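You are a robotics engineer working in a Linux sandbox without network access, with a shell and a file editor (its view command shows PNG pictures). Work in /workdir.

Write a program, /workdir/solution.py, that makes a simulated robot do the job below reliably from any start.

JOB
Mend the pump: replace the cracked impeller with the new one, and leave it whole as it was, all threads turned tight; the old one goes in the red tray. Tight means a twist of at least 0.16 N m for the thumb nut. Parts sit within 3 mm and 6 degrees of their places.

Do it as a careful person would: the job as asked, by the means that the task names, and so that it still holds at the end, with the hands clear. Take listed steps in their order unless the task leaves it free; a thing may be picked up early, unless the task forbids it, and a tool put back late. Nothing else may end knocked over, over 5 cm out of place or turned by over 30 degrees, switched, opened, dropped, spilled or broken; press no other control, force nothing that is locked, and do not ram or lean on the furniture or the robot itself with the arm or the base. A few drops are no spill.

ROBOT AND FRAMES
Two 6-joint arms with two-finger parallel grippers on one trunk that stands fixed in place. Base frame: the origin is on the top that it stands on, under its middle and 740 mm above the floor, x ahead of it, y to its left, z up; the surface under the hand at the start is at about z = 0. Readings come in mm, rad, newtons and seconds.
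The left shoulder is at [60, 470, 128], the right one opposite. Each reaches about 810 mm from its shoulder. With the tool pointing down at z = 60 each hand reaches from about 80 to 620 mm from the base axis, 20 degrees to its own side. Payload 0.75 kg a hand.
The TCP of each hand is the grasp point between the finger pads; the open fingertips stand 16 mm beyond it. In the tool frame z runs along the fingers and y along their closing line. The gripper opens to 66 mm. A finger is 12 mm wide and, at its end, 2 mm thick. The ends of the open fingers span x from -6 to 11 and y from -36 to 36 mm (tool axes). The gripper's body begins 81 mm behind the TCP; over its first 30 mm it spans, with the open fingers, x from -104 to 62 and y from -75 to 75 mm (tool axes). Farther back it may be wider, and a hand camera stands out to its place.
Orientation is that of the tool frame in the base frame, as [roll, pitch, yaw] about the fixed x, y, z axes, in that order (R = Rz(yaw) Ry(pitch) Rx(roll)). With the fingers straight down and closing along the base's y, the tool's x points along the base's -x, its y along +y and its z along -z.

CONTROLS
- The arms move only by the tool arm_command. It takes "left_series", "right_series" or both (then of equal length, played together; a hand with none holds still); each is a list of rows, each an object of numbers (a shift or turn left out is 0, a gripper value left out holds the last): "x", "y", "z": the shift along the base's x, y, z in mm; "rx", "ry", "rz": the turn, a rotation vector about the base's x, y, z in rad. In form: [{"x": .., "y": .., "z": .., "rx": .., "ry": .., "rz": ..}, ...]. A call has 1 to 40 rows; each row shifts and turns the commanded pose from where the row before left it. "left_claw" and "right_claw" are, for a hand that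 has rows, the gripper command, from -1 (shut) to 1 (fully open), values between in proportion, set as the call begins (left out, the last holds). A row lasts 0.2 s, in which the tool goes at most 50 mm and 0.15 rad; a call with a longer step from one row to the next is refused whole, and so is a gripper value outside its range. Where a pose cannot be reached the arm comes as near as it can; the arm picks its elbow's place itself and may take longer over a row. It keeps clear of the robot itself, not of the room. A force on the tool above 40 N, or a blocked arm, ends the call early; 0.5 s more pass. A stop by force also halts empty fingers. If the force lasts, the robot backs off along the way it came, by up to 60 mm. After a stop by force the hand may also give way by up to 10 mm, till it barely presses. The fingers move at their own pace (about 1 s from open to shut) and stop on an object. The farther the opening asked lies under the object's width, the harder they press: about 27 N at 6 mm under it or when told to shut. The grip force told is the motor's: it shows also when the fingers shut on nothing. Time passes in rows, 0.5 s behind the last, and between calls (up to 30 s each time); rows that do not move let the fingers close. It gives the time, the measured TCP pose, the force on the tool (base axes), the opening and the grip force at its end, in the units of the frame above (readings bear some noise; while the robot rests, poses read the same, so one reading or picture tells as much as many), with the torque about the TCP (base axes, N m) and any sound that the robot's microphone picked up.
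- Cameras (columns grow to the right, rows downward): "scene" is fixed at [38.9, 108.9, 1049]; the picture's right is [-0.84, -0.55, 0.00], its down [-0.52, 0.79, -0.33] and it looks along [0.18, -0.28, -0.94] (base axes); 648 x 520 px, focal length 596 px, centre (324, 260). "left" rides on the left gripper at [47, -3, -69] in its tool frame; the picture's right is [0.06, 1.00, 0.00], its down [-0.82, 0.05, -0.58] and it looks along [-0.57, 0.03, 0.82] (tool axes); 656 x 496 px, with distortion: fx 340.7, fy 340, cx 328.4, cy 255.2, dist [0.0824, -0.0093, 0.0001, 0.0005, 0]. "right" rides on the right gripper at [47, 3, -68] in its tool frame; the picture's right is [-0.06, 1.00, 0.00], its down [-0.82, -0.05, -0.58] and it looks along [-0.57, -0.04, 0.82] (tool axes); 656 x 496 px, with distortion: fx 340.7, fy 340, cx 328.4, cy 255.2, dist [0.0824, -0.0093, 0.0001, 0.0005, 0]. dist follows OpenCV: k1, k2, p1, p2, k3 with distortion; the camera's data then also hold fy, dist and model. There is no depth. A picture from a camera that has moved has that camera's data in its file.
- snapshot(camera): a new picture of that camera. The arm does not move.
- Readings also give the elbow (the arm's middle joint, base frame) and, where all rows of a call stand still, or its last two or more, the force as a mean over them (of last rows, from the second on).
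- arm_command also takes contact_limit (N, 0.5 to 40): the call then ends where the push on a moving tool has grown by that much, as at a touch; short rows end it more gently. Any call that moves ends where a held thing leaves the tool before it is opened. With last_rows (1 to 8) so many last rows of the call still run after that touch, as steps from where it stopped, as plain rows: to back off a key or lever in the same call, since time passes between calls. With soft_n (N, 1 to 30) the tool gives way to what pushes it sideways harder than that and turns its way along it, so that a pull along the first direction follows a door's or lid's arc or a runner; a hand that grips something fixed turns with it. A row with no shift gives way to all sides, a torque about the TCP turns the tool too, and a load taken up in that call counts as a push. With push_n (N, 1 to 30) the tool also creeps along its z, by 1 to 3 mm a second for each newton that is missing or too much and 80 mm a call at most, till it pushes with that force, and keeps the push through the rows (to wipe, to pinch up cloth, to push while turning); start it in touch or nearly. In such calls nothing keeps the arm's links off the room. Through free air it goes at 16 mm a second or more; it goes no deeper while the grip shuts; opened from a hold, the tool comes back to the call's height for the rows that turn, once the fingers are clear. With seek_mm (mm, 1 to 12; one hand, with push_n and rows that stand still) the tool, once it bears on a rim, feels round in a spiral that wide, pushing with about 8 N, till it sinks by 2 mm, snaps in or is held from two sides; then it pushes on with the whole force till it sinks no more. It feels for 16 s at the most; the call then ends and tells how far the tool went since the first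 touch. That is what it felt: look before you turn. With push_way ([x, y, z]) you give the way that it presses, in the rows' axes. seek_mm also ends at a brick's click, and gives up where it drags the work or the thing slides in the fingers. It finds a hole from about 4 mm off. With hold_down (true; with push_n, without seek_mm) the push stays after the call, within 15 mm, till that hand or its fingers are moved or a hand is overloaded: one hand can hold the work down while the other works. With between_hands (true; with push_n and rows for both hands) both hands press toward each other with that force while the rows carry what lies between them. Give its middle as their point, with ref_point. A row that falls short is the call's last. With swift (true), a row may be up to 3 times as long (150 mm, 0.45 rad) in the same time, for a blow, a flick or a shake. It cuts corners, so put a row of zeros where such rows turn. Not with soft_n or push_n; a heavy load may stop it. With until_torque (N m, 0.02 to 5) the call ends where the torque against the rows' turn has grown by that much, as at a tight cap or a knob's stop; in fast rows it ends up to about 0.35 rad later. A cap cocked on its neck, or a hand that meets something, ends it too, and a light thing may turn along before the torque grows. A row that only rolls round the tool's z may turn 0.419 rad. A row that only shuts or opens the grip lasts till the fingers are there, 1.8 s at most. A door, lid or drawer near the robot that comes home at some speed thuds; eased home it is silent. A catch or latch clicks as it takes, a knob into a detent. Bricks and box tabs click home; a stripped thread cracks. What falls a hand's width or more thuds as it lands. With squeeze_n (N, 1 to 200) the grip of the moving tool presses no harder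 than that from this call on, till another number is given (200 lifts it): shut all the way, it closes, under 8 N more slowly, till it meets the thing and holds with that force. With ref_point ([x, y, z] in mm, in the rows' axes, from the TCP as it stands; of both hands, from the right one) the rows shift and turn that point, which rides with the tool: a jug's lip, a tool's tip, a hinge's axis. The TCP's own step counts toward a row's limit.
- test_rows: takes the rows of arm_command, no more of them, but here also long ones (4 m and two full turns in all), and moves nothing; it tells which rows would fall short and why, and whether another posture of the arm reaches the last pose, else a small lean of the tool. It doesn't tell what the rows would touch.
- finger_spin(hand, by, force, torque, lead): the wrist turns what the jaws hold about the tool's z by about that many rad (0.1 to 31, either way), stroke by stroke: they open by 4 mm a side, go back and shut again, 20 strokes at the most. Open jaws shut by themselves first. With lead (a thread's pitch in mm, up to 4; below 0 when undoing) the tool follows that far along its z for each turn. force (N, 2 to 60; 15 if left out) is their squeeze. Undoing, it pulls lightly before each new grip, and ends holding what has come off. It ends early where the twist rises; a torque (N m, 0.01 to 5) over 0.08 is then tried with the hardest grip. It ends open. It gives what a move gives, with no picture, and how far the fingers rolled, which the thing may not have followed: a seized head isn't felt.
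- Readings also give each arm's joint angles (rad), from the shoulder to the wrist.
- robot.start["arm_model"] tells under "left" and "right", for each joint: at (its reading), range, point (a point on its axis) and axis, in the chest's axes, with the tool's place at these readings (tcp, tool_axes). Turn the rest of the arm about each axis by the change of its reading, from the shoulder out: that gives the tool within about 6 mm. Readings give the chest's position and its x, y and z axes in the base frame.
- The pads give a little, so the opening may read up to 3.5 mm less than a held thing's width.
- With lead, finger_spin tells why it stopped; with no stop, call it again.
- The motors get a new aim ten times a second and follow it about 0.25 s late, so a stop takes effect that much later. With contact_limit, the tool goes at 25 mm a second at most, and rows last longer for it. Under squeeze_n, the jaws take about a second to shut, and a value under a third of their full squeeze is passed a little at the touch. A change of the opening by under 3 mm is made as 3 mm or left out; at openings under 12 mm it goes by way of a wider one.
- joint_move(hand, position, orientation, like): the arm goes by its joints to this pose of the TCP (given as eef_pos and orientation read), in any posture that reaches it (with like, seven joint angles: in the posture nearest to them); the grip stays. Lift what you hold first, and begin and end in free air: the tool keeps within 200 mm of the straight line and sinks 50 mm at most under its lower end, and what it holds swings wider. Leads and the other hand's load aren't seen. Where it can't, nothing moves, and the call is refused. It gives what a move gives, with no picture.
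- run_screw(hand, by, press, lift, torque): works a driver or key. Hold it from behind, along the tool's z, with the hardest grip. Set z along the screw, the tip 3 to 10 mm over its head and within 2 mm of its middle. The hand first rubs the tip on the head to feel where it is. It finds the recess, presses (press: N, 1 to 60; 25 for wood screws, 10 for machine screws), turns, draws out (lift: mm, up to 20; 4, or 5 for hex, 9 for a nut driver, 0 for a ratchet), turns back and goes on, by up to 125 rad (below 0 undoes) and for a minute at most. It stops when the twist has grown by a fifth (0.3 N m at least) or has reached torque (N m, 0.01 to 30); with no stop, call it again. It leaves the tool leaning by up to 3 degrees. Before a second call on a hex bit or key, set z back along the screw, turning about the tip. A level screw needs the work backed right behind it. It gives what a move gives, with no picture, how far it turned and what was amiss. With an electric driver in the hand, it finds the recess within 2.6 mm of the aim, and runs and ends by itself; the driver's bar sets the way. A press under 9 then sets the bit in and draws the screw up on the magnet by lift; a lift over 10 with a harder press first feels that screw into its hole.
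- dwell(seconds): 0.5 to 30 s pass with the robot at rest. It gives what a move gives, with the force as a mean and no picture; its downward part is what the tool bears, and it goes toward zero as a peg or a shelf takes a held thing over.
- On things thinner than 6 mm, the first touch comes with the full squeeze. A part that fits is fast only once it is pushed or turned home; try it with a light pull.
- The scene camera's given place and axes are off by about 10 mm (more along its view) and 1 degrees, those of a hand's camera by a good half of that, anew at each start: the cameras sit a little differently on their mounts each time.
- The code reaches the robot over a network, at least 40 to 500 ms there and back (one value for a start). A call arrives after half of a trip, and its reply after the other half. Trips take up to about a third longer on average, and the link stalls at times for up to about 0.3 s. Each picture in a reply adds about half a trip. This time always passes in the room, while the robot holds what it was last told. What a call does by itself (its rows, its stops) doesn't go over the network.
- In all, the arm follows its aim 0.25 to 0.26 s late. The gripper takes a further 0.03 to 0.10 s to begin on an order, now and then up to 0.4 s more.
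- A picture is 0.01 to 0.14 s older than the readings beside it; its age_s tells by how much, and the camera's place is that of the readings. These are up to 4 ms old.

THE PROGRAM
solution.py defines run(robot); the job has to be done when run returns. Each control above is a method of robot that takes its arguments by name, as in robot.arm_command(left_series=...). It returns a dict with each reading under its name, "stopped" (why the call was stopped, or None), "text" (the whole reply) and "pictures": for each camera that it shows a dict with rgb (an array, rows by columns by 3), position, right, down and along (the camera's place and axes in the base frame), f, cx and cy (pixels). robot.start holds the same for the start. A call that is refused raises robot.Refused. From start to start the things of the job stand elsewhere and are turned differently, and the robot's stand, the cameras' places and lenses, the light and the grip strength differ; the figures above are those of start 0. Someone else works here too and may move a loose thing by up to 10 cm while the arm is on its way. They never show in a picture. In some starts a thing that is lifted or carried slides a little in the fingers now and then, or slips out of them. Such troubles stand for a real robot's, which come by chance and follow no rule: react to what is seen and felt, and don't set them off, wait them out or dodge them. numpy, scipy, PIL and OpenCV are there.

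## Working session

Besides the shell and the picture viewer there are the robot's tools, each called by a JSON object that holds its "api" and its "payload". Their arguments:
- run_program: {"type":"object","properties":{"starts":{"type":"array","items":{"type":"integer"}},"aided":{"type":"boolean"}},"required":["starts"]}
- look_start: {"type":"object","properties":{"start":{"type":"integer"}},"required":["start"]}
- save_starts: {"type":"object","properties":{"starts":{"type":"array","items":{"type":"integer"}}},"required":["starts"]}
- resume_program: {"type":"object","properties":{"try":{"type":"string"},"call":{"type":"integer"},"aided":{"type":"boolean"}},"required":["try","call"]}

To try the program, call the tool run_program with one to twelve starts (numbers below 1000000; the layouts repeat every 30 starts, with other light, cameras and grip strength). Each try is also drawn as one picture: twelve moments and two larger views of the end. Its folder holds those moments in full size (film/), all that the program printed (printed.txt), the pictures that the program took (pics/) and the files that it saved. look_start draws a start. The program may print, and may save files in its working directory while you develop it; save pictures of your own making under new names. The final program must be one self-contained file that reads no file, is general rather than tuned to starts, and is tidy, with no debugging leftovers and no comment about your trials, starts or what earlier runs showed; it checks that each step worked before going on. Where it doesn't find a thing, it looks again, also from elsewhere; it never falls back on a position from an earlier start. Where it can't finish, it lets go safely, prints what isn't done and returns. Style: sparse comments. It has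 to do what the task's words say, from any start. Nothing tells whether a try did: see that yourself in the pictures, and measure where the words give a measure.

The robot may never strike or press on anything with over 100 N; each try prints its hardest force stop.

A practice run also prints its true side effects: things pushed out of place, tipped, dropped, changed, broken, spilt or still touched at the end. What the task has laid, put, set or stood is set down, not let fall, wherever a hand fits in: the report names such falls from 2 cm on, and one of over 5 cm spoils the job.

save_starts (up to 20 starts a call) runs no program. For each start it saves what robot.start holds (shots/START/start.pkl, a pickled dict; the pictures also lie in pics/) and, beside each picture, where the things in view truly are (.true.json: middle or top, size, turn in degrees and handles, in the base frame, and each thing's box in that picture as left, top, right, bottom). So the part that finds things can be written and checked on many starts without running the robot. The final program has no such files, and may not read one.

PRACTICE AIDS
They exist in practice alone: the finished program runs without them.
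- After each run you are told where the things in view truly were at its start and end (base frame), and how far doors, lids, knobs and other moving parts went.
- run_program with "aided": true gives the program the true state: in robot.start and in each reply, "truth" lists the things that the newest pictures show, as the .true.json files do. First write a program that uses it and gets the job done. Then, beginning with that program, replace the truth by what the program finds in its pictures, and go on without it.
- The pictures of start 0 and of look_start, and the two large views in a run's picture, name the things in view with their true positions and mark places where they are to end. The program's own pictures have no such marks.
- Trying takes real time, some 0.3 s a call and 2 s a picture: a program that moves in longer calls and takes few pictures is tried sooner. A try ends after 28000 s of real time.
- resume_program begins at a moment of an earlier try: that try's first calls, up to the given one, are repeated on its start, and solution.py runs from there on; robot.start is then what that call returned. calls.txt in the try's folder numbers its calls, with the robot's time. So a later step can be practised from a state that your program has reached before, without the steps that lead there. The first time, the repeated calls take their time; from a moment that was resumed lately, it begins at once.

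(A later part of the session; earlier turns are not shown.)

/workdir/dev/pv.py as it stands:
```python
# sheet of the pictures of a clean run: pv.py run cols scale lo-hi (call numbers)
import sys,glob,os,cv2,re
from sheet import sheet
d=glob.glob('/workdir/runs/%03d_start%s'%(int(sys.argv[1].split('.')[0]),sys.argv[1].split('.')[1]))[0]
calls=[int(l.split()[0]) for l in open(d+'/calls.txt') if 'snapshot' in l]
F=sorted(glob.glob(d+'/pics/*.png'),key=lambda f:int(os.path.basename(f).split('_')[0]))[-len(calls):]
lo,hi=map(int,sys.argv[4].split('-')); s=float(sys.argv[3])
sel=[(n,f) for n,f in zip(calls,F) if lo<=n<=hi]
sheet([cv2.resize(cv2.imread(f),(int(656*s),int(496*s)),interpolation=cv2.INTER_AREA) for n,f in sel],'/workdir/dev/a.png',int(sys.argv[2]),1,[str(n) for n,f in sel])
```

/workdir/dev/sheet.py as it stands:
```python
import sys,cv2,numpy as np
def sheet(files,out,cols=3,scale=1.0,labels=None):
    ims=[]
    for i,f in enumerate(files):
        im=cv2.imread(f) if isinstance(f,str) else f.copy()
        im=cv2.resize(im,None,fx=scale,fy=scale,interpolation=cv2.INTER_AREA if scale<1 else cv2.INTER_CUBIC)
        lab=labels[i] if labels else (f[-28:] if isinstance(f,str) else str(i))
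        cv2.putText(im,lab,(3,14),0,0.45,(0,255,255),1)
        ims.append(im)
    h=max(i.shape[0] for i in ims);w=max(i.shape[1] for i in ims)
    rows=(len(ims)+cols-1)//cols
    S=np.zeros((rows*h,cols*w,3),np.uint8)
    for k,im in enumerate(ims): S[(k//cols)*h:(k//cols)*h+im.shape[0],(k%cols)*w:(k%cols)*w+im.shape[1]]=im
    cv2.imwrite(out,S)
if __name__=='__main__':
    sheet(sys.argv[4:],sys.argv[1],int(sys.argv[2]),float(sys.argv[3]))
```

```bash
cd /workdir; sed -n 1330,1720p solution.py
```

```text
    def park(self, arm, *takers):
        for _ in range(4):
            spot = self.free_spot([arm, *takers], arm.part)
            self.chart(self.carry(arm, spot, 70), 2)
            if self.room(arm.part).flat[far(spot).argmin()] > 12:
                return self.set_down(arm, spot)
        raise Trouble(f'there is no room for the {arm.part.name}')

    def held_rise(self, arm):
        return (inv(self.pump @ arm.part.seat) @ arm.at() @ arm.hold)[2, 3]

    def insert(self, arm, part):
        """Start the held part on its shaft or studs."""
        entry, roll = part.entry, None if part is self.cover else 0.
        spin = {self.cover: .01, self.new: .02}.get(part, .1)

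        def goal(rise, aside=(0, 0, 0)):
            T = pose(arm.at()[:3, :3] @ aside) @ self.pump @ raised(part.seat, rise)
            return self.holding(arm, T, roll)

        arm.travel(arm.within_reach(goal(entry + 25)), self.cruise(arm))
        for aside in ((0, 0, 0), (0, 0, 0), (1.5, 0, 0), (-1.5, 0, 0), (0, 1.3, 0), (0, -1.3, 0)):
            for _ in range(4):
                picture = self.look(arm, part)
                if part is self.new:
                    roll = arm.roll_of(arm.at()) - self.vane_turn(arm, picture)
                poised, tip = arm.poised(goal(entry, aside), HOVER), arm.hold[:3, 3]
                miss = arm.error(poised, tip)
                if np.hypot(*miss[:2]) < .9 and (abs(miss[2:]) < [3.5, .025, .025, spin + .025]).all():
                    break
                if np.linalg.norm(miss[:3]) > 8:
                    arm.move(poised, 45)
                arm.settle(poised, tip, side=.7, height=3, lean=.02, spin=spin)
            self.epoch += 1
            touch = max(arm.push, 0) + 7
            arm.dip(self.held_rise(arm) - entry + 2)
            for _ in range(8):
                if self.held_rise(arm) < entry - 5 or arm.push > touch:
                    break
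                arm.dip(3)
            self.look(arm, part)
            if self.held_rise(arm) < entry - 4:
                part.fitted, part.rise = True, self.held_rise(arm)
                return
            arm.move(goal(entry + HOVER + 3), 35, free=False)
        raise Trouble(f'the {part.name} does not go on')

    def press(self, arm, force, most):
        for _ in range(most):
            if arm.push > force:
                return
            arm.dip(np.clip((force + 1 - arm.push) / 1.6, 2, 5))

    def holds(self, arm):
        """A light pull tells whether the cap holds."""
        height = arm.at()[2, 3]
        arm.relax()
        for _ in range(6):
            arm.dip(-1.5)
            if arm.push < -5 or arm.at()[2, 3] > height + 3.5:
                break
        fast = arm.push < -5
        self.press(arm, 7, 8)
        return fast

    def push_home(self, arm, part):
        if self.held_rise(arm) > 6:
            arm.move(raised(arm.at(), -self.held_rise(arm)), 25, free=False)
        self.press(arm, 15 if part is self.cap else 7, 8)
        if part is self.cap and self.sounds[-1:] != ['snap']:
            self.press(arm, 26, 10)
            if self.sounds[-1:] != ['snap'] and not self.holds(arm):
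                raise Trouble('the cap does not click on')
        part.rise = self.held_rise(arm)
        if part.rise > 4 and part is not self.cap:
            self.lift(arm, part)
            raise Trouble(f'the {part.name} sticks')
        part.rise = 0.
        self.release(arm)
        arm.move(raised(arm.at(), 25), 45)
        picture = self.look(arm, part)
        rise = self.measure(picture, part, [0, 3, 6, 9])
        if rise is None or rise > (5.5 if part is self.new else 3):
            raise Trouble(f'the {part.name} is not on its seat')
        if part is self.new and not self.reseated and abs(self.vane_turn(arm, picture)) > .08:
            self.reseated = True
            self.take(arm, part)
            raise Trouble('the vanes are not in line')

    # ---- fallen parts

    def obstacle(self, part):
        """The way from a loose part to the pump or the trunk, if that is too near for an upright hand."""
        for T, least in ((self.pump, 0 if part is self.cover else 112), (pose(), 120)):
            if not part.fitted and apart(part.T, T) < least:
                return unit((T - part.T)[:3, 3] * [1, 1, 0])
        return np.zeros(3)

    def cramped(self, part):
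        return self.obstacle(part).any()

    def tipping_spot(self, arm, part):
        """A place with room for the hand to lean to either side."""
        room, sideways = np.float32(self.room(part)), unit(GRID - arm.shoulder[:2]) @ [[0, 1], [-1, 0]]
        cells = [(GRID + d * sideways - GRID[0, 0])[..., ::-1] / CELL for d in (-110, -55, 0, 55, 110)]
        score = np.min([Picture.sample(room, cell) for cell in cells], 0).clip(max=60) - .04 * far(part.T)
        score += .4 * np.min([far(self.pump)] + [far(other.T) for other in self.loose(part)], 0).clip(max=180)
        score[(abs(far(pose(arm.shoulder)) - 385) > 85) | (room < 30) | ~self.bench()] = -np.inf
        return best_cell(score)

    def slanted(self, arm, part, way, lean):
        """Tool axes that lean that way and close across the part's axis, with the camera's side low if it can be."""
        z = np.sin(lean) * unit(way * [1, 1, 0]) - np.cos(lean) * UP
        y = unit(np.cross(part.T[:3, 2], z))
        R = np.column_stack([np.cross(y, z), y, z])
        return min(R, R @ rz(np.pi), key=lambda R: abs(arm.roll_of(pose(part.T[:3, 3], R))) + 2 * R[2, 0])

    def shift(self, arm, part, grasp, drop):
        """Take a part with the tool's axes as grasp; put it down with the pads over drop, and the axes as that."""
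        def goal(back):
            return pose(apply(part.T, UP * part.pinches[part.stance()]) + 2.5 * UP, grasp) @ pose(-PAD - UP * back)

        axis, part.stances = part.T[:3, 2], [part.stance()]
        arm.travel(goal(100 if self.cramped(part) else 60), self.cruise(arm), **arm.jaws(2 * part.radius + 12))
        for back in (25, 0):
            expected = goal(back)
            self.sight(arm, part)
            if part.T[:3, 2] @ axis < 0:
                return
            if apart(goal(back), expected) > 15:
                raise Trouble(f'the {part.name} is not where it was')
            arm.move(goal(back), 25, contact_limit=14)
            arm.settle(goal(back), side=1.5, tries=3)
        arm.relax()
        hold, drop = inv(arm.at()) @ part.T, drop @ pose(-PAD)
        drop = raised(drop, -apply(drop @ hold, part.corners)[:, 2].min())
        arm.ik(drop, arm.q)
        arm.open_to(0)
        if arm.opening < 10:
            raise Trouble(f'the fingers missed the {part.name}')
        arm.travel(raised(drop, 40), 70 if apart(drop, arm.at()) < 60 else self.top() + 50)
        self.lower(arm, drop)
        part.T, part.floor = arm.at() @ hold, 0.
        arm.relax()
        arm.open_to(arm.opening + 14)
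        arm.move(arm.at() @ pose(-50 * UP), 40)

    def inspect(self, arm, part):
        """Measure a stray part from close by, or else from other sides."""
        for height, roll in ((85, 0.), (130, 0.), (130, .8), (130, -.8)):
            self.view(arm, part.T[:3, 3], max(height, self.cruise(arm) * self.cramped(part)), roll)
            if self.locate(arm, part):
                return
        raise Trouble(f'the {part.name} is not where it was')

    def stand_up(self, part):
        """Bring a stray part to where there is room. A fallen one is laid across the arm's way, then tipped up."""
        wrist, seat, spot = part.T[:3, 3] - 110 * self.obstacle(part), (self.pump @ part.seat)[:3, 3], None
        arm = min(self.arms, key=lambda arm: arm.distance(seat) + 10 * max(arm.distance(wrist) - 550, 0))
        self.clear_for(arm)
        for _ in range(8):
            part.stances = list(part.pinches)
            self.inspect(arm, part)
            p, axis, tipped = part.T[:3, 3], part.T[:3, 2], tilt(part.T)
            if tipped < .3 and not self.cramped(part):
                part.stances = [0.]
                return
            outward = unit((p - arm.shoulder) * [1, 1, 0])
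            way = unit(-axis * [1, 1, 0]) if .3 < tipped < 2.8 else np.cross(UP, outward)
            askew = np.arctan(way @ outward / np.cross(way, outward)[2])
            if spot is not None and apart(part.T, spot) < 50 and abs(askew) < .5:
                grasp = self.slanted(arm, part, way, TIPPING_LEAN)
                drop = pose(spot[:3, 3], turn(np.cross(UP, way) * min(tipped, 1.4)) @ grasp)
            else:
                way, lean = (self.obstacle(part), .45) if self.cramped(part) else (outward, .1)
                grasp, spot = self.slanted(arm, part, way, lean), self.tipping_spot(arm, part)
                drop = pose(spot[:3, 3], rz(arm.heading(spot[:3, 3]) - arm.heading(p) - askew) @ grasp)
            self.shift(arm, part, grasp, drop)
        raise Trouble(f'the {part.name} does not stand up')

    # ---- threads

    def sweep(self, arm, nut):
        """The range of roll for strokes; next to the trunk the hand's long side must not face it."""
        p = self.place(nut)[:3, 3]
        if np.hypot(*(p - arm.shift)[:2]) > 130:
            return -ROLL_LIMIT, ROLL_LIMIT
        inward = wrap(np.arctan2(-p[1], -p[0]) - arm.heading(p) - arm.offset[ROLL])
        return (inward + .7, ROLL_LIMIT) if inward < 0 else (-ROLL_LIMIT, inward - .7)

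    def regrip(self, arm, nut, roll):
        arm.roll_to(roll, wait=2, **arm.jaws(nut.width + 10))
        self.epoch += 1
        self.sight(arm, nut)
        goal = self.grip_pose(arm, nut, arm.roll_of(arm.at()))
        miss = arm.error(goal)
        if np.linalg.norm(miss[:3]) > 8:
            raise Trouble('the pump has moved under the hand')
        if np.hypot(*miss[:2]) > 1.5 or abs(miss[2]) > 2.5 or abs(miss[3:5]).max() > .04:
            arm.settle(goal, side=1., spin=.5)
            arm.relax()

    def stroke(self, arm, nut, to, **options):
        start = arm.q[ROLL]
        arm.roll_to(to, **options)
        if abs(arm.opening - nut.width) > 3:
            raise Trouble('the fingers lost the thumb nut')
        nut.rise = np.clip(nut.rise + (arm.q[ROLL] - start) / (2 * np.pi) * PITCH, 0, THREAD)

    def bear_down(self, arm, force=11):
        """Hold the pump to the table through the gripped nut, so that it does not turn along."""
        arm.open_to(0)
        self.press(arm, force, 4)

    def comes_off(self, arm, nut):
        """Lift the gripped nut a little and look whether the pump stays behind."""
        gripped = arm.at()
        arm.move(raised(gripped, 6), 20, free=False)
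        picture = arm.picture()
        picture.block(nut.shape, arm.at() @ inv(gripped) @ self.place(nut))
        rise = self.measure(self.look(arm, nut, picture), nut, THREAD + np.array([6, 3, 0]))
        if rise is not None and rise > THREAD + 1.2:
            nut.rise = rise
            return True
        arm.move(gripped, 20, free=False)
        arm.relax()
        return False

    def unscrew(self, arm, nut):
        low, high = self.sweep(arm, nut)
        self.approach(arm, nut, low + arm.offset[ROLL])
        for strokes in range(int(100 / (high - low))):
            if not strokes or nut.rise >= THREAD:  # it may be tight, or bind on the start of the thread
                self.bear_down(arm)
                self.stroke(arm, nut, low + 1., pace=.12)
                arm.relax()
            if nut.rise < THREAD:
                self.stroke(arm, nut, high, wait=2, **arm.jaws(nut.width - 7))
            if nut.rise >= THREAD and self.comes_off(arm, nut):
                return self.claim(arm, nut)
            self.regrip(arm, nut, low)
        raise Trouble('the thumb nut does not come off')

    def tighten(self, arm, nut, low):
        """Turn on by short steps, feeling the twist; tells whether the nut got tight before the stroke's end."""
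        self.bear_down(arm)
        while arm.aim[ROLL] > low + .1:
            step = .4 if arm.twist < .1 else np.clip((TIGHT + .03 - arm.twist) / NUT_STIFFNESS, .08, .25)
            self.stroke(arm, nut, max(arm.aim[ROLL] - step, low), pace=.2)
            if arm.twist > TIGHT:
                return True
            self.press(arm, 7, 2)
        arm.relax()
        return False

    def screw(self, arm, nut):
        """Run a nut down its stud and tighten it."""
        low, high = self.sweep(arm, nut)
        for _ in range(int(110 / (high - low))):
            self.regrip(arm, nut, high)
            easy = (nut.rise - .45) / PITCH * 2 * np.pi
            if easy > .5:
                self.bear_down(arm, 7)
                self.stroke(arm, nut, max(high - easy, low))
                arm.relax()
            if easy < high - low - 2 and self.tighten(arm, nut, low):
                nut.rise = 0.
                return print(f'Thumb nut tightened with {arm.twist:.2f} N m.')
        raise Trouble('the thumb nut does not get tight')

    # ---- steps

    def arm_for(self, action, part):
        for arm in self.arms:
            if arm.part is part:
                return arm
        if action == 'discard':
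            self.find_tray(self.arms)
        if not part.fitted and part.T is None:
            self.search(part)
        ends = [self.place(part), self.tray if action == 'discard' else self.pump @ part.seat]
        return min(self.arms, key=lambda arm: max(arm.distance(T[:3, 3]) for T in ends))

    def take_off(self, arm, part):
        self.take(arm, part)
        self.park(arm)

    def discard(self, arm, part):
        self.take(arm, part)
        self.find_tray([arm])
        self.carry(arm, self.tray, 45)
        self.set_down(arm, raised(self.tray, TRAY_FLOOR))

    def fit(self, arm, part):
        if not part.fitted:
            self.take(arm, part)
            if part.plumb and self.seat_lean(arm, part) > self.seat_lean(self.other(arm), part) + .03:
                self.park(arm, self.other(arm))
                arm.rest()
                return self.fit(self.other(arm), part)
            self.insert(arm, part)
        elif part in self.nuts:
            self.approach(arm, part, self.sweep(arm, part)[1] + arm.offset[ROLL])
        else:
            self.reach_for(arm, part)
        if part not in self.nuts:
            return self.push_home(arm, part)
        if arm.part:
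            self.press(arm, 6, 4)
            arm.part, part.rise = None, THREAD
            self.stroke(arm, part, self.sweep(arm, part)[0])
            arm.relax()
        self.screw(arm, part)
        arm.relax()
        arm.open_to(part.width + 10)
        arm.move(raised(arm.at(), 35), 45)
        rise = self.measure(self.look(arm, part), part, [0, 2, 4])
        if rise is None or rise > 1.5:
            part.rise = rise or 0.
            raise Trouble('the thumb nut is not down on the cover')

    def back_off(self, arm):
        """Get clear, keeping hold of a loose part only."""
        part = arm.part
        if part and (part.fitted or abs(arm.opening - part.width) > 4):
            arm.part, part.T = None, arm.at() @ arm.hold
        arm.relax()
        if not arm.part and arm.squeeze > 5:
            arm.open_to(max(arm.opening + 10, 24))
        arm.move(arm.within_reach(raised(arm.at(), max(self.cruise(arm) - arm.at()[2, 3], 10))), 50, free=False)
        if arm.adrift:
            arm.jump(arm.q)

    def recover(self, part):
        """After a trouble: get clear, then find the pump and the part anew."""
        busy = [arm for arm in self.arms if not arm.resting]
        for arm in busy:
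            self.back_off(arm)
        self.missing = None if any(arm.part for arm in self.arms) else part
        self.find_pump((busy or self.arms)[0])
        if self.missing:
            self.check_seat(part)
            if not part.fitted:
                part.stances = list(part.pinches)
                self.search(part)
                self.stand_up(part)

    def persist(self, task, attempt):
        for again in range(TRIES):
            try:
                return attempt(again)
            except (Trouble, self.robot.Refused) as trouble:
                print(f'Trouble: {trouble}.')
        raise Trouble(f'could not {task}')

    def perform(self, action, part):
        def attempt(again):
            if again:
                self.recover(part)
            arm = self.arm_for(action, part)
            self.clear_for(arm)
            getattr(self, action.replace(' ', '_'))(arm, part)

        self.persist(f'{action} the {part.name}', attempt)

    def work(self):
        self.persist('find the pump', lambda again: self.survey())
        while self.todo:
            self.perform(*self.todo[0])
            del self.todo[0]

    def withdraw(self):
        """Put down whatever is held and take the hands away."""
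        for arm in self.arms:
            if self.todo and self.pump is not None and not arm.resting:
                with suppress(Trouble, self.robot.Refused):
                    self.back_off(arm)
                    if arm.part:
                        self.park(arm)
            with suppress(Trouble, self.robot.Refused):
                arm.rest()


def run(robot):
    job = Job(robot)
    try:
        job.work()
    except (Trouble, robot.Refused) as trouble:
        print(f'Stopped: {trouble}. Not done:', ', '.join(f'{action} the {part.name}' for action, part in job.todo))
    job.withdraw()
```

```bash
cd /workdir; for s in 198 204 206; do echo == $s; cat runs/069_start$s/printed.txt; grep -n "joint_move" runs/069_start$s/calls.txt | cut -c1-120; wc -l runs/069_start$s/calls.txt; done; ls runs/069_start198
```

```text
== 198
Trouble: the left arm was stopped.
Trouble: the left arm was stopped.
Trouble: the left arm was stopped.
Thumb nut tightened with 0.37 N m.
Thumb nut tightened with 0.37 N m.
1:1 1.6 s joint_move
2:2 3.8 s joint_move
10:10 18.9 s joint_move
17:17 35.4 s joint_move
60:60 128.2 s joint_move
96:96 190.8 s joint_move
246:246 451.3 s joint_move
269:269 487.0 s joint_move
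306:306 534.6 s joint_move
509:509 844.9 s joint_move
509 runs/069_start198/calls.txt
== 204
Trouble: the shaft cap is not where it was.
Thumb nut tightened with 0.31 N m.
Thumb nut tightened with 0.31 N m.
1:1 1.5 s joint_move
2:2 4.2 s joint_move
10:10 20.5 s joint_move
17:17 37.7 s joint_move
146:146 310.7 s joint_move
169:169 349.7 s joint_move
420:420 765.5 s joint_move
420 runs/069_start204/calls.txt
== 206
Trouble: the hand does not get round the new impeller.
Thumb nut tightened with 0.38 N m.
Thumb nut tightened with 0.35 N m.
1:1 2.3 s joint_move
2:2 3.8 s joint_move
10:10 19.5 s joint_move
65:65 127.3 s joint_move
172:172 313.4 s joint_move
182:182 332.5 s joint_move
185:185 340.1 s joint_move
218:218 382.5 s joint_move
278:278 455.0 s joint_move
363:363 582.0 s joint_move
466:466 728.8 s joint_move
466 runs/069_start206/calls.txt
calls.txt
film
film.png
pics
printed.txt
solution.py
```

```bash
cd /workdir/dev; sed -n 50,66p ../runs/069_start198/calls.txt; echo; sed -n 88,100p ../runs/069_start198/calls.txt; echo; sed -n 238,250p ../runs/069_start198/calls.txt; echo; sed -n 262,272p ../runs/069_start198/calls.txt; echo; sed -n 298,310p ../runs/069_start198/calls.txt; python pv.py 69.198 5 0.45 48-106; cp a.png a1.png; python pv.py 69.198 5 0.45 236-316; cp a.png a2.png
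```

```text
50 110.8 s arm_command
51 112.0 s arm_command
52 112.1 s snapshot
53 113.7 s arm_command
54 113.8 s snapshot
55 120.3 s arm_command
56 120.4 s snapshot
57 122.8 s arm_command
58 123.6 s arm_command
59 127.4 s arm_command
60 128.2 s joint_move
61 131.2 s arm_command
62 131.3 s snapshot
63 134.0 s arm_command
64 134.1 s snapshot
65 136.9 s arm_command
66 137.1 s snapshot

88 176.6 s snapshot
89 179.0 s arm_command
90 179.8 s arm_command
91 181.4 s arm_command
92 184.4 s arm_command
93 185.1 s arm_command
94 186.9 s arm_command
95 189.9 s arm_command
96 190.8 s joint_move
97 195.0 s arm_command
98 195.1 s snapshot
99 197.7 s arm_command
100 197.8 s snapshot

238 440.9 s arm_command
239 441.1 s snapshot
240 443.4 s arm_command
241 444.9 s arm_command
242 445.6 s arm_command
243 447.2 s arm_command
244 448.8 s arm_command
245 448.9 s snapshot
246 451.3 s joint_move
247 454.4 s arm_command
248 454.4 s snapshot
249 458.9 s arm_command
250 459.1 s snapshot

262 477.8 s snapshot
263 479.2 s arm_command
264 480.8 s arm_command
265 481.6 s arm_command
266 483.2 s arm_command
267 484.8 s arm_command
268 484.9 s snapshot
269 487.0 s joint_move
270 490.0 s arm_command
271 490.1 s snapshot
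272 492.0 s arm_command

298 524.6 s arm_command
299 526.2 s arm_command
300 528.0 s arm_command
301 528.1 s snapshot
302 530.0 s arm_command
303 530.8 s arm_command
304 532.6 s arm_command
305 533.8 s arm_command
306 534.6 s joint_move
307 537.0 s arm_command
308 537.1 s snapshot
309 539.8 s arm_command
310 539.9 s snapshot
```

View /workdir/dev/a1.png

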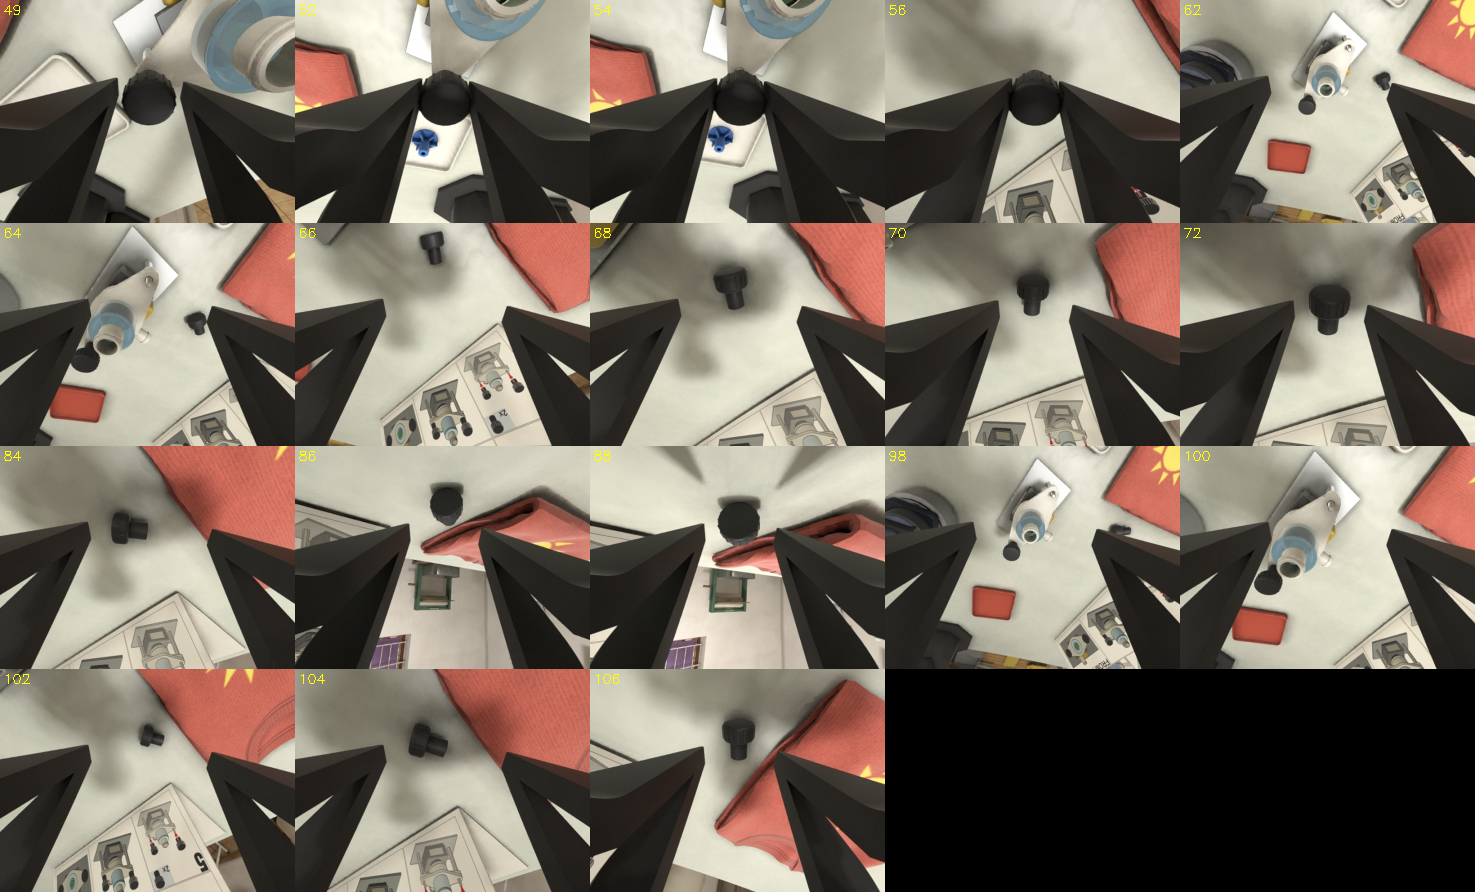

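View /workdir/dev/a2.png

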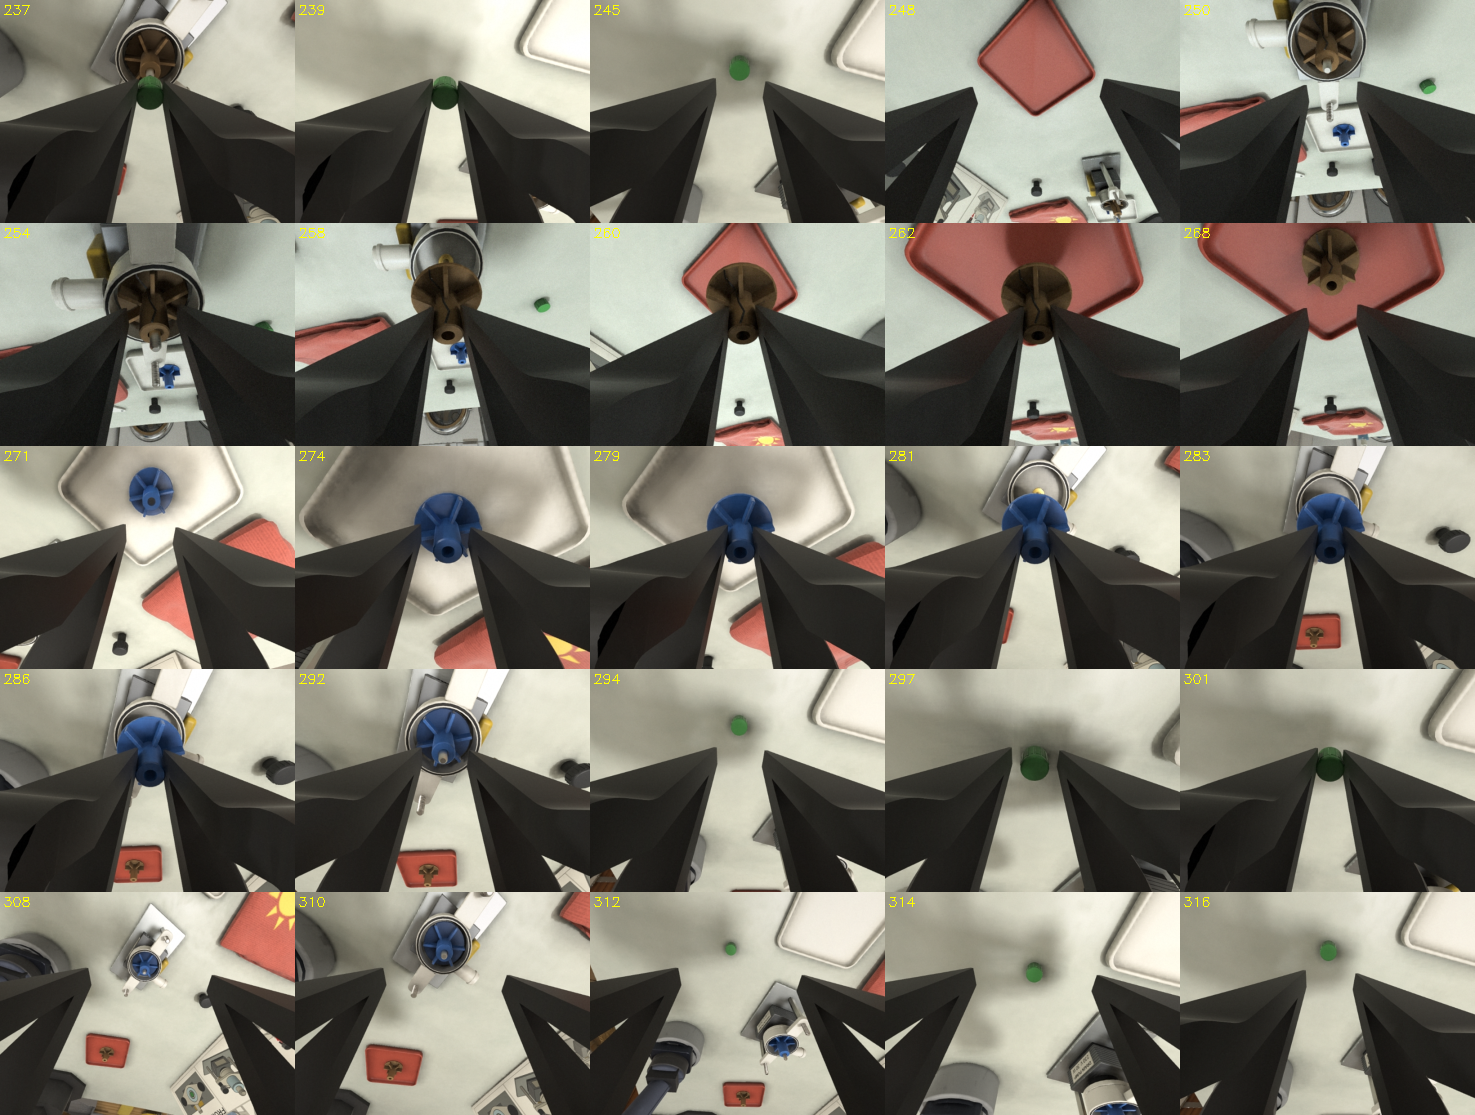

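```bash
cd /workdir/dev; python pv.py 69.206 5 0.45 160-235; cp a.png a1.png; python pv.py 69.204 6 0.37 128-240; cp a.png a2.png
```

```text
(no output)
```

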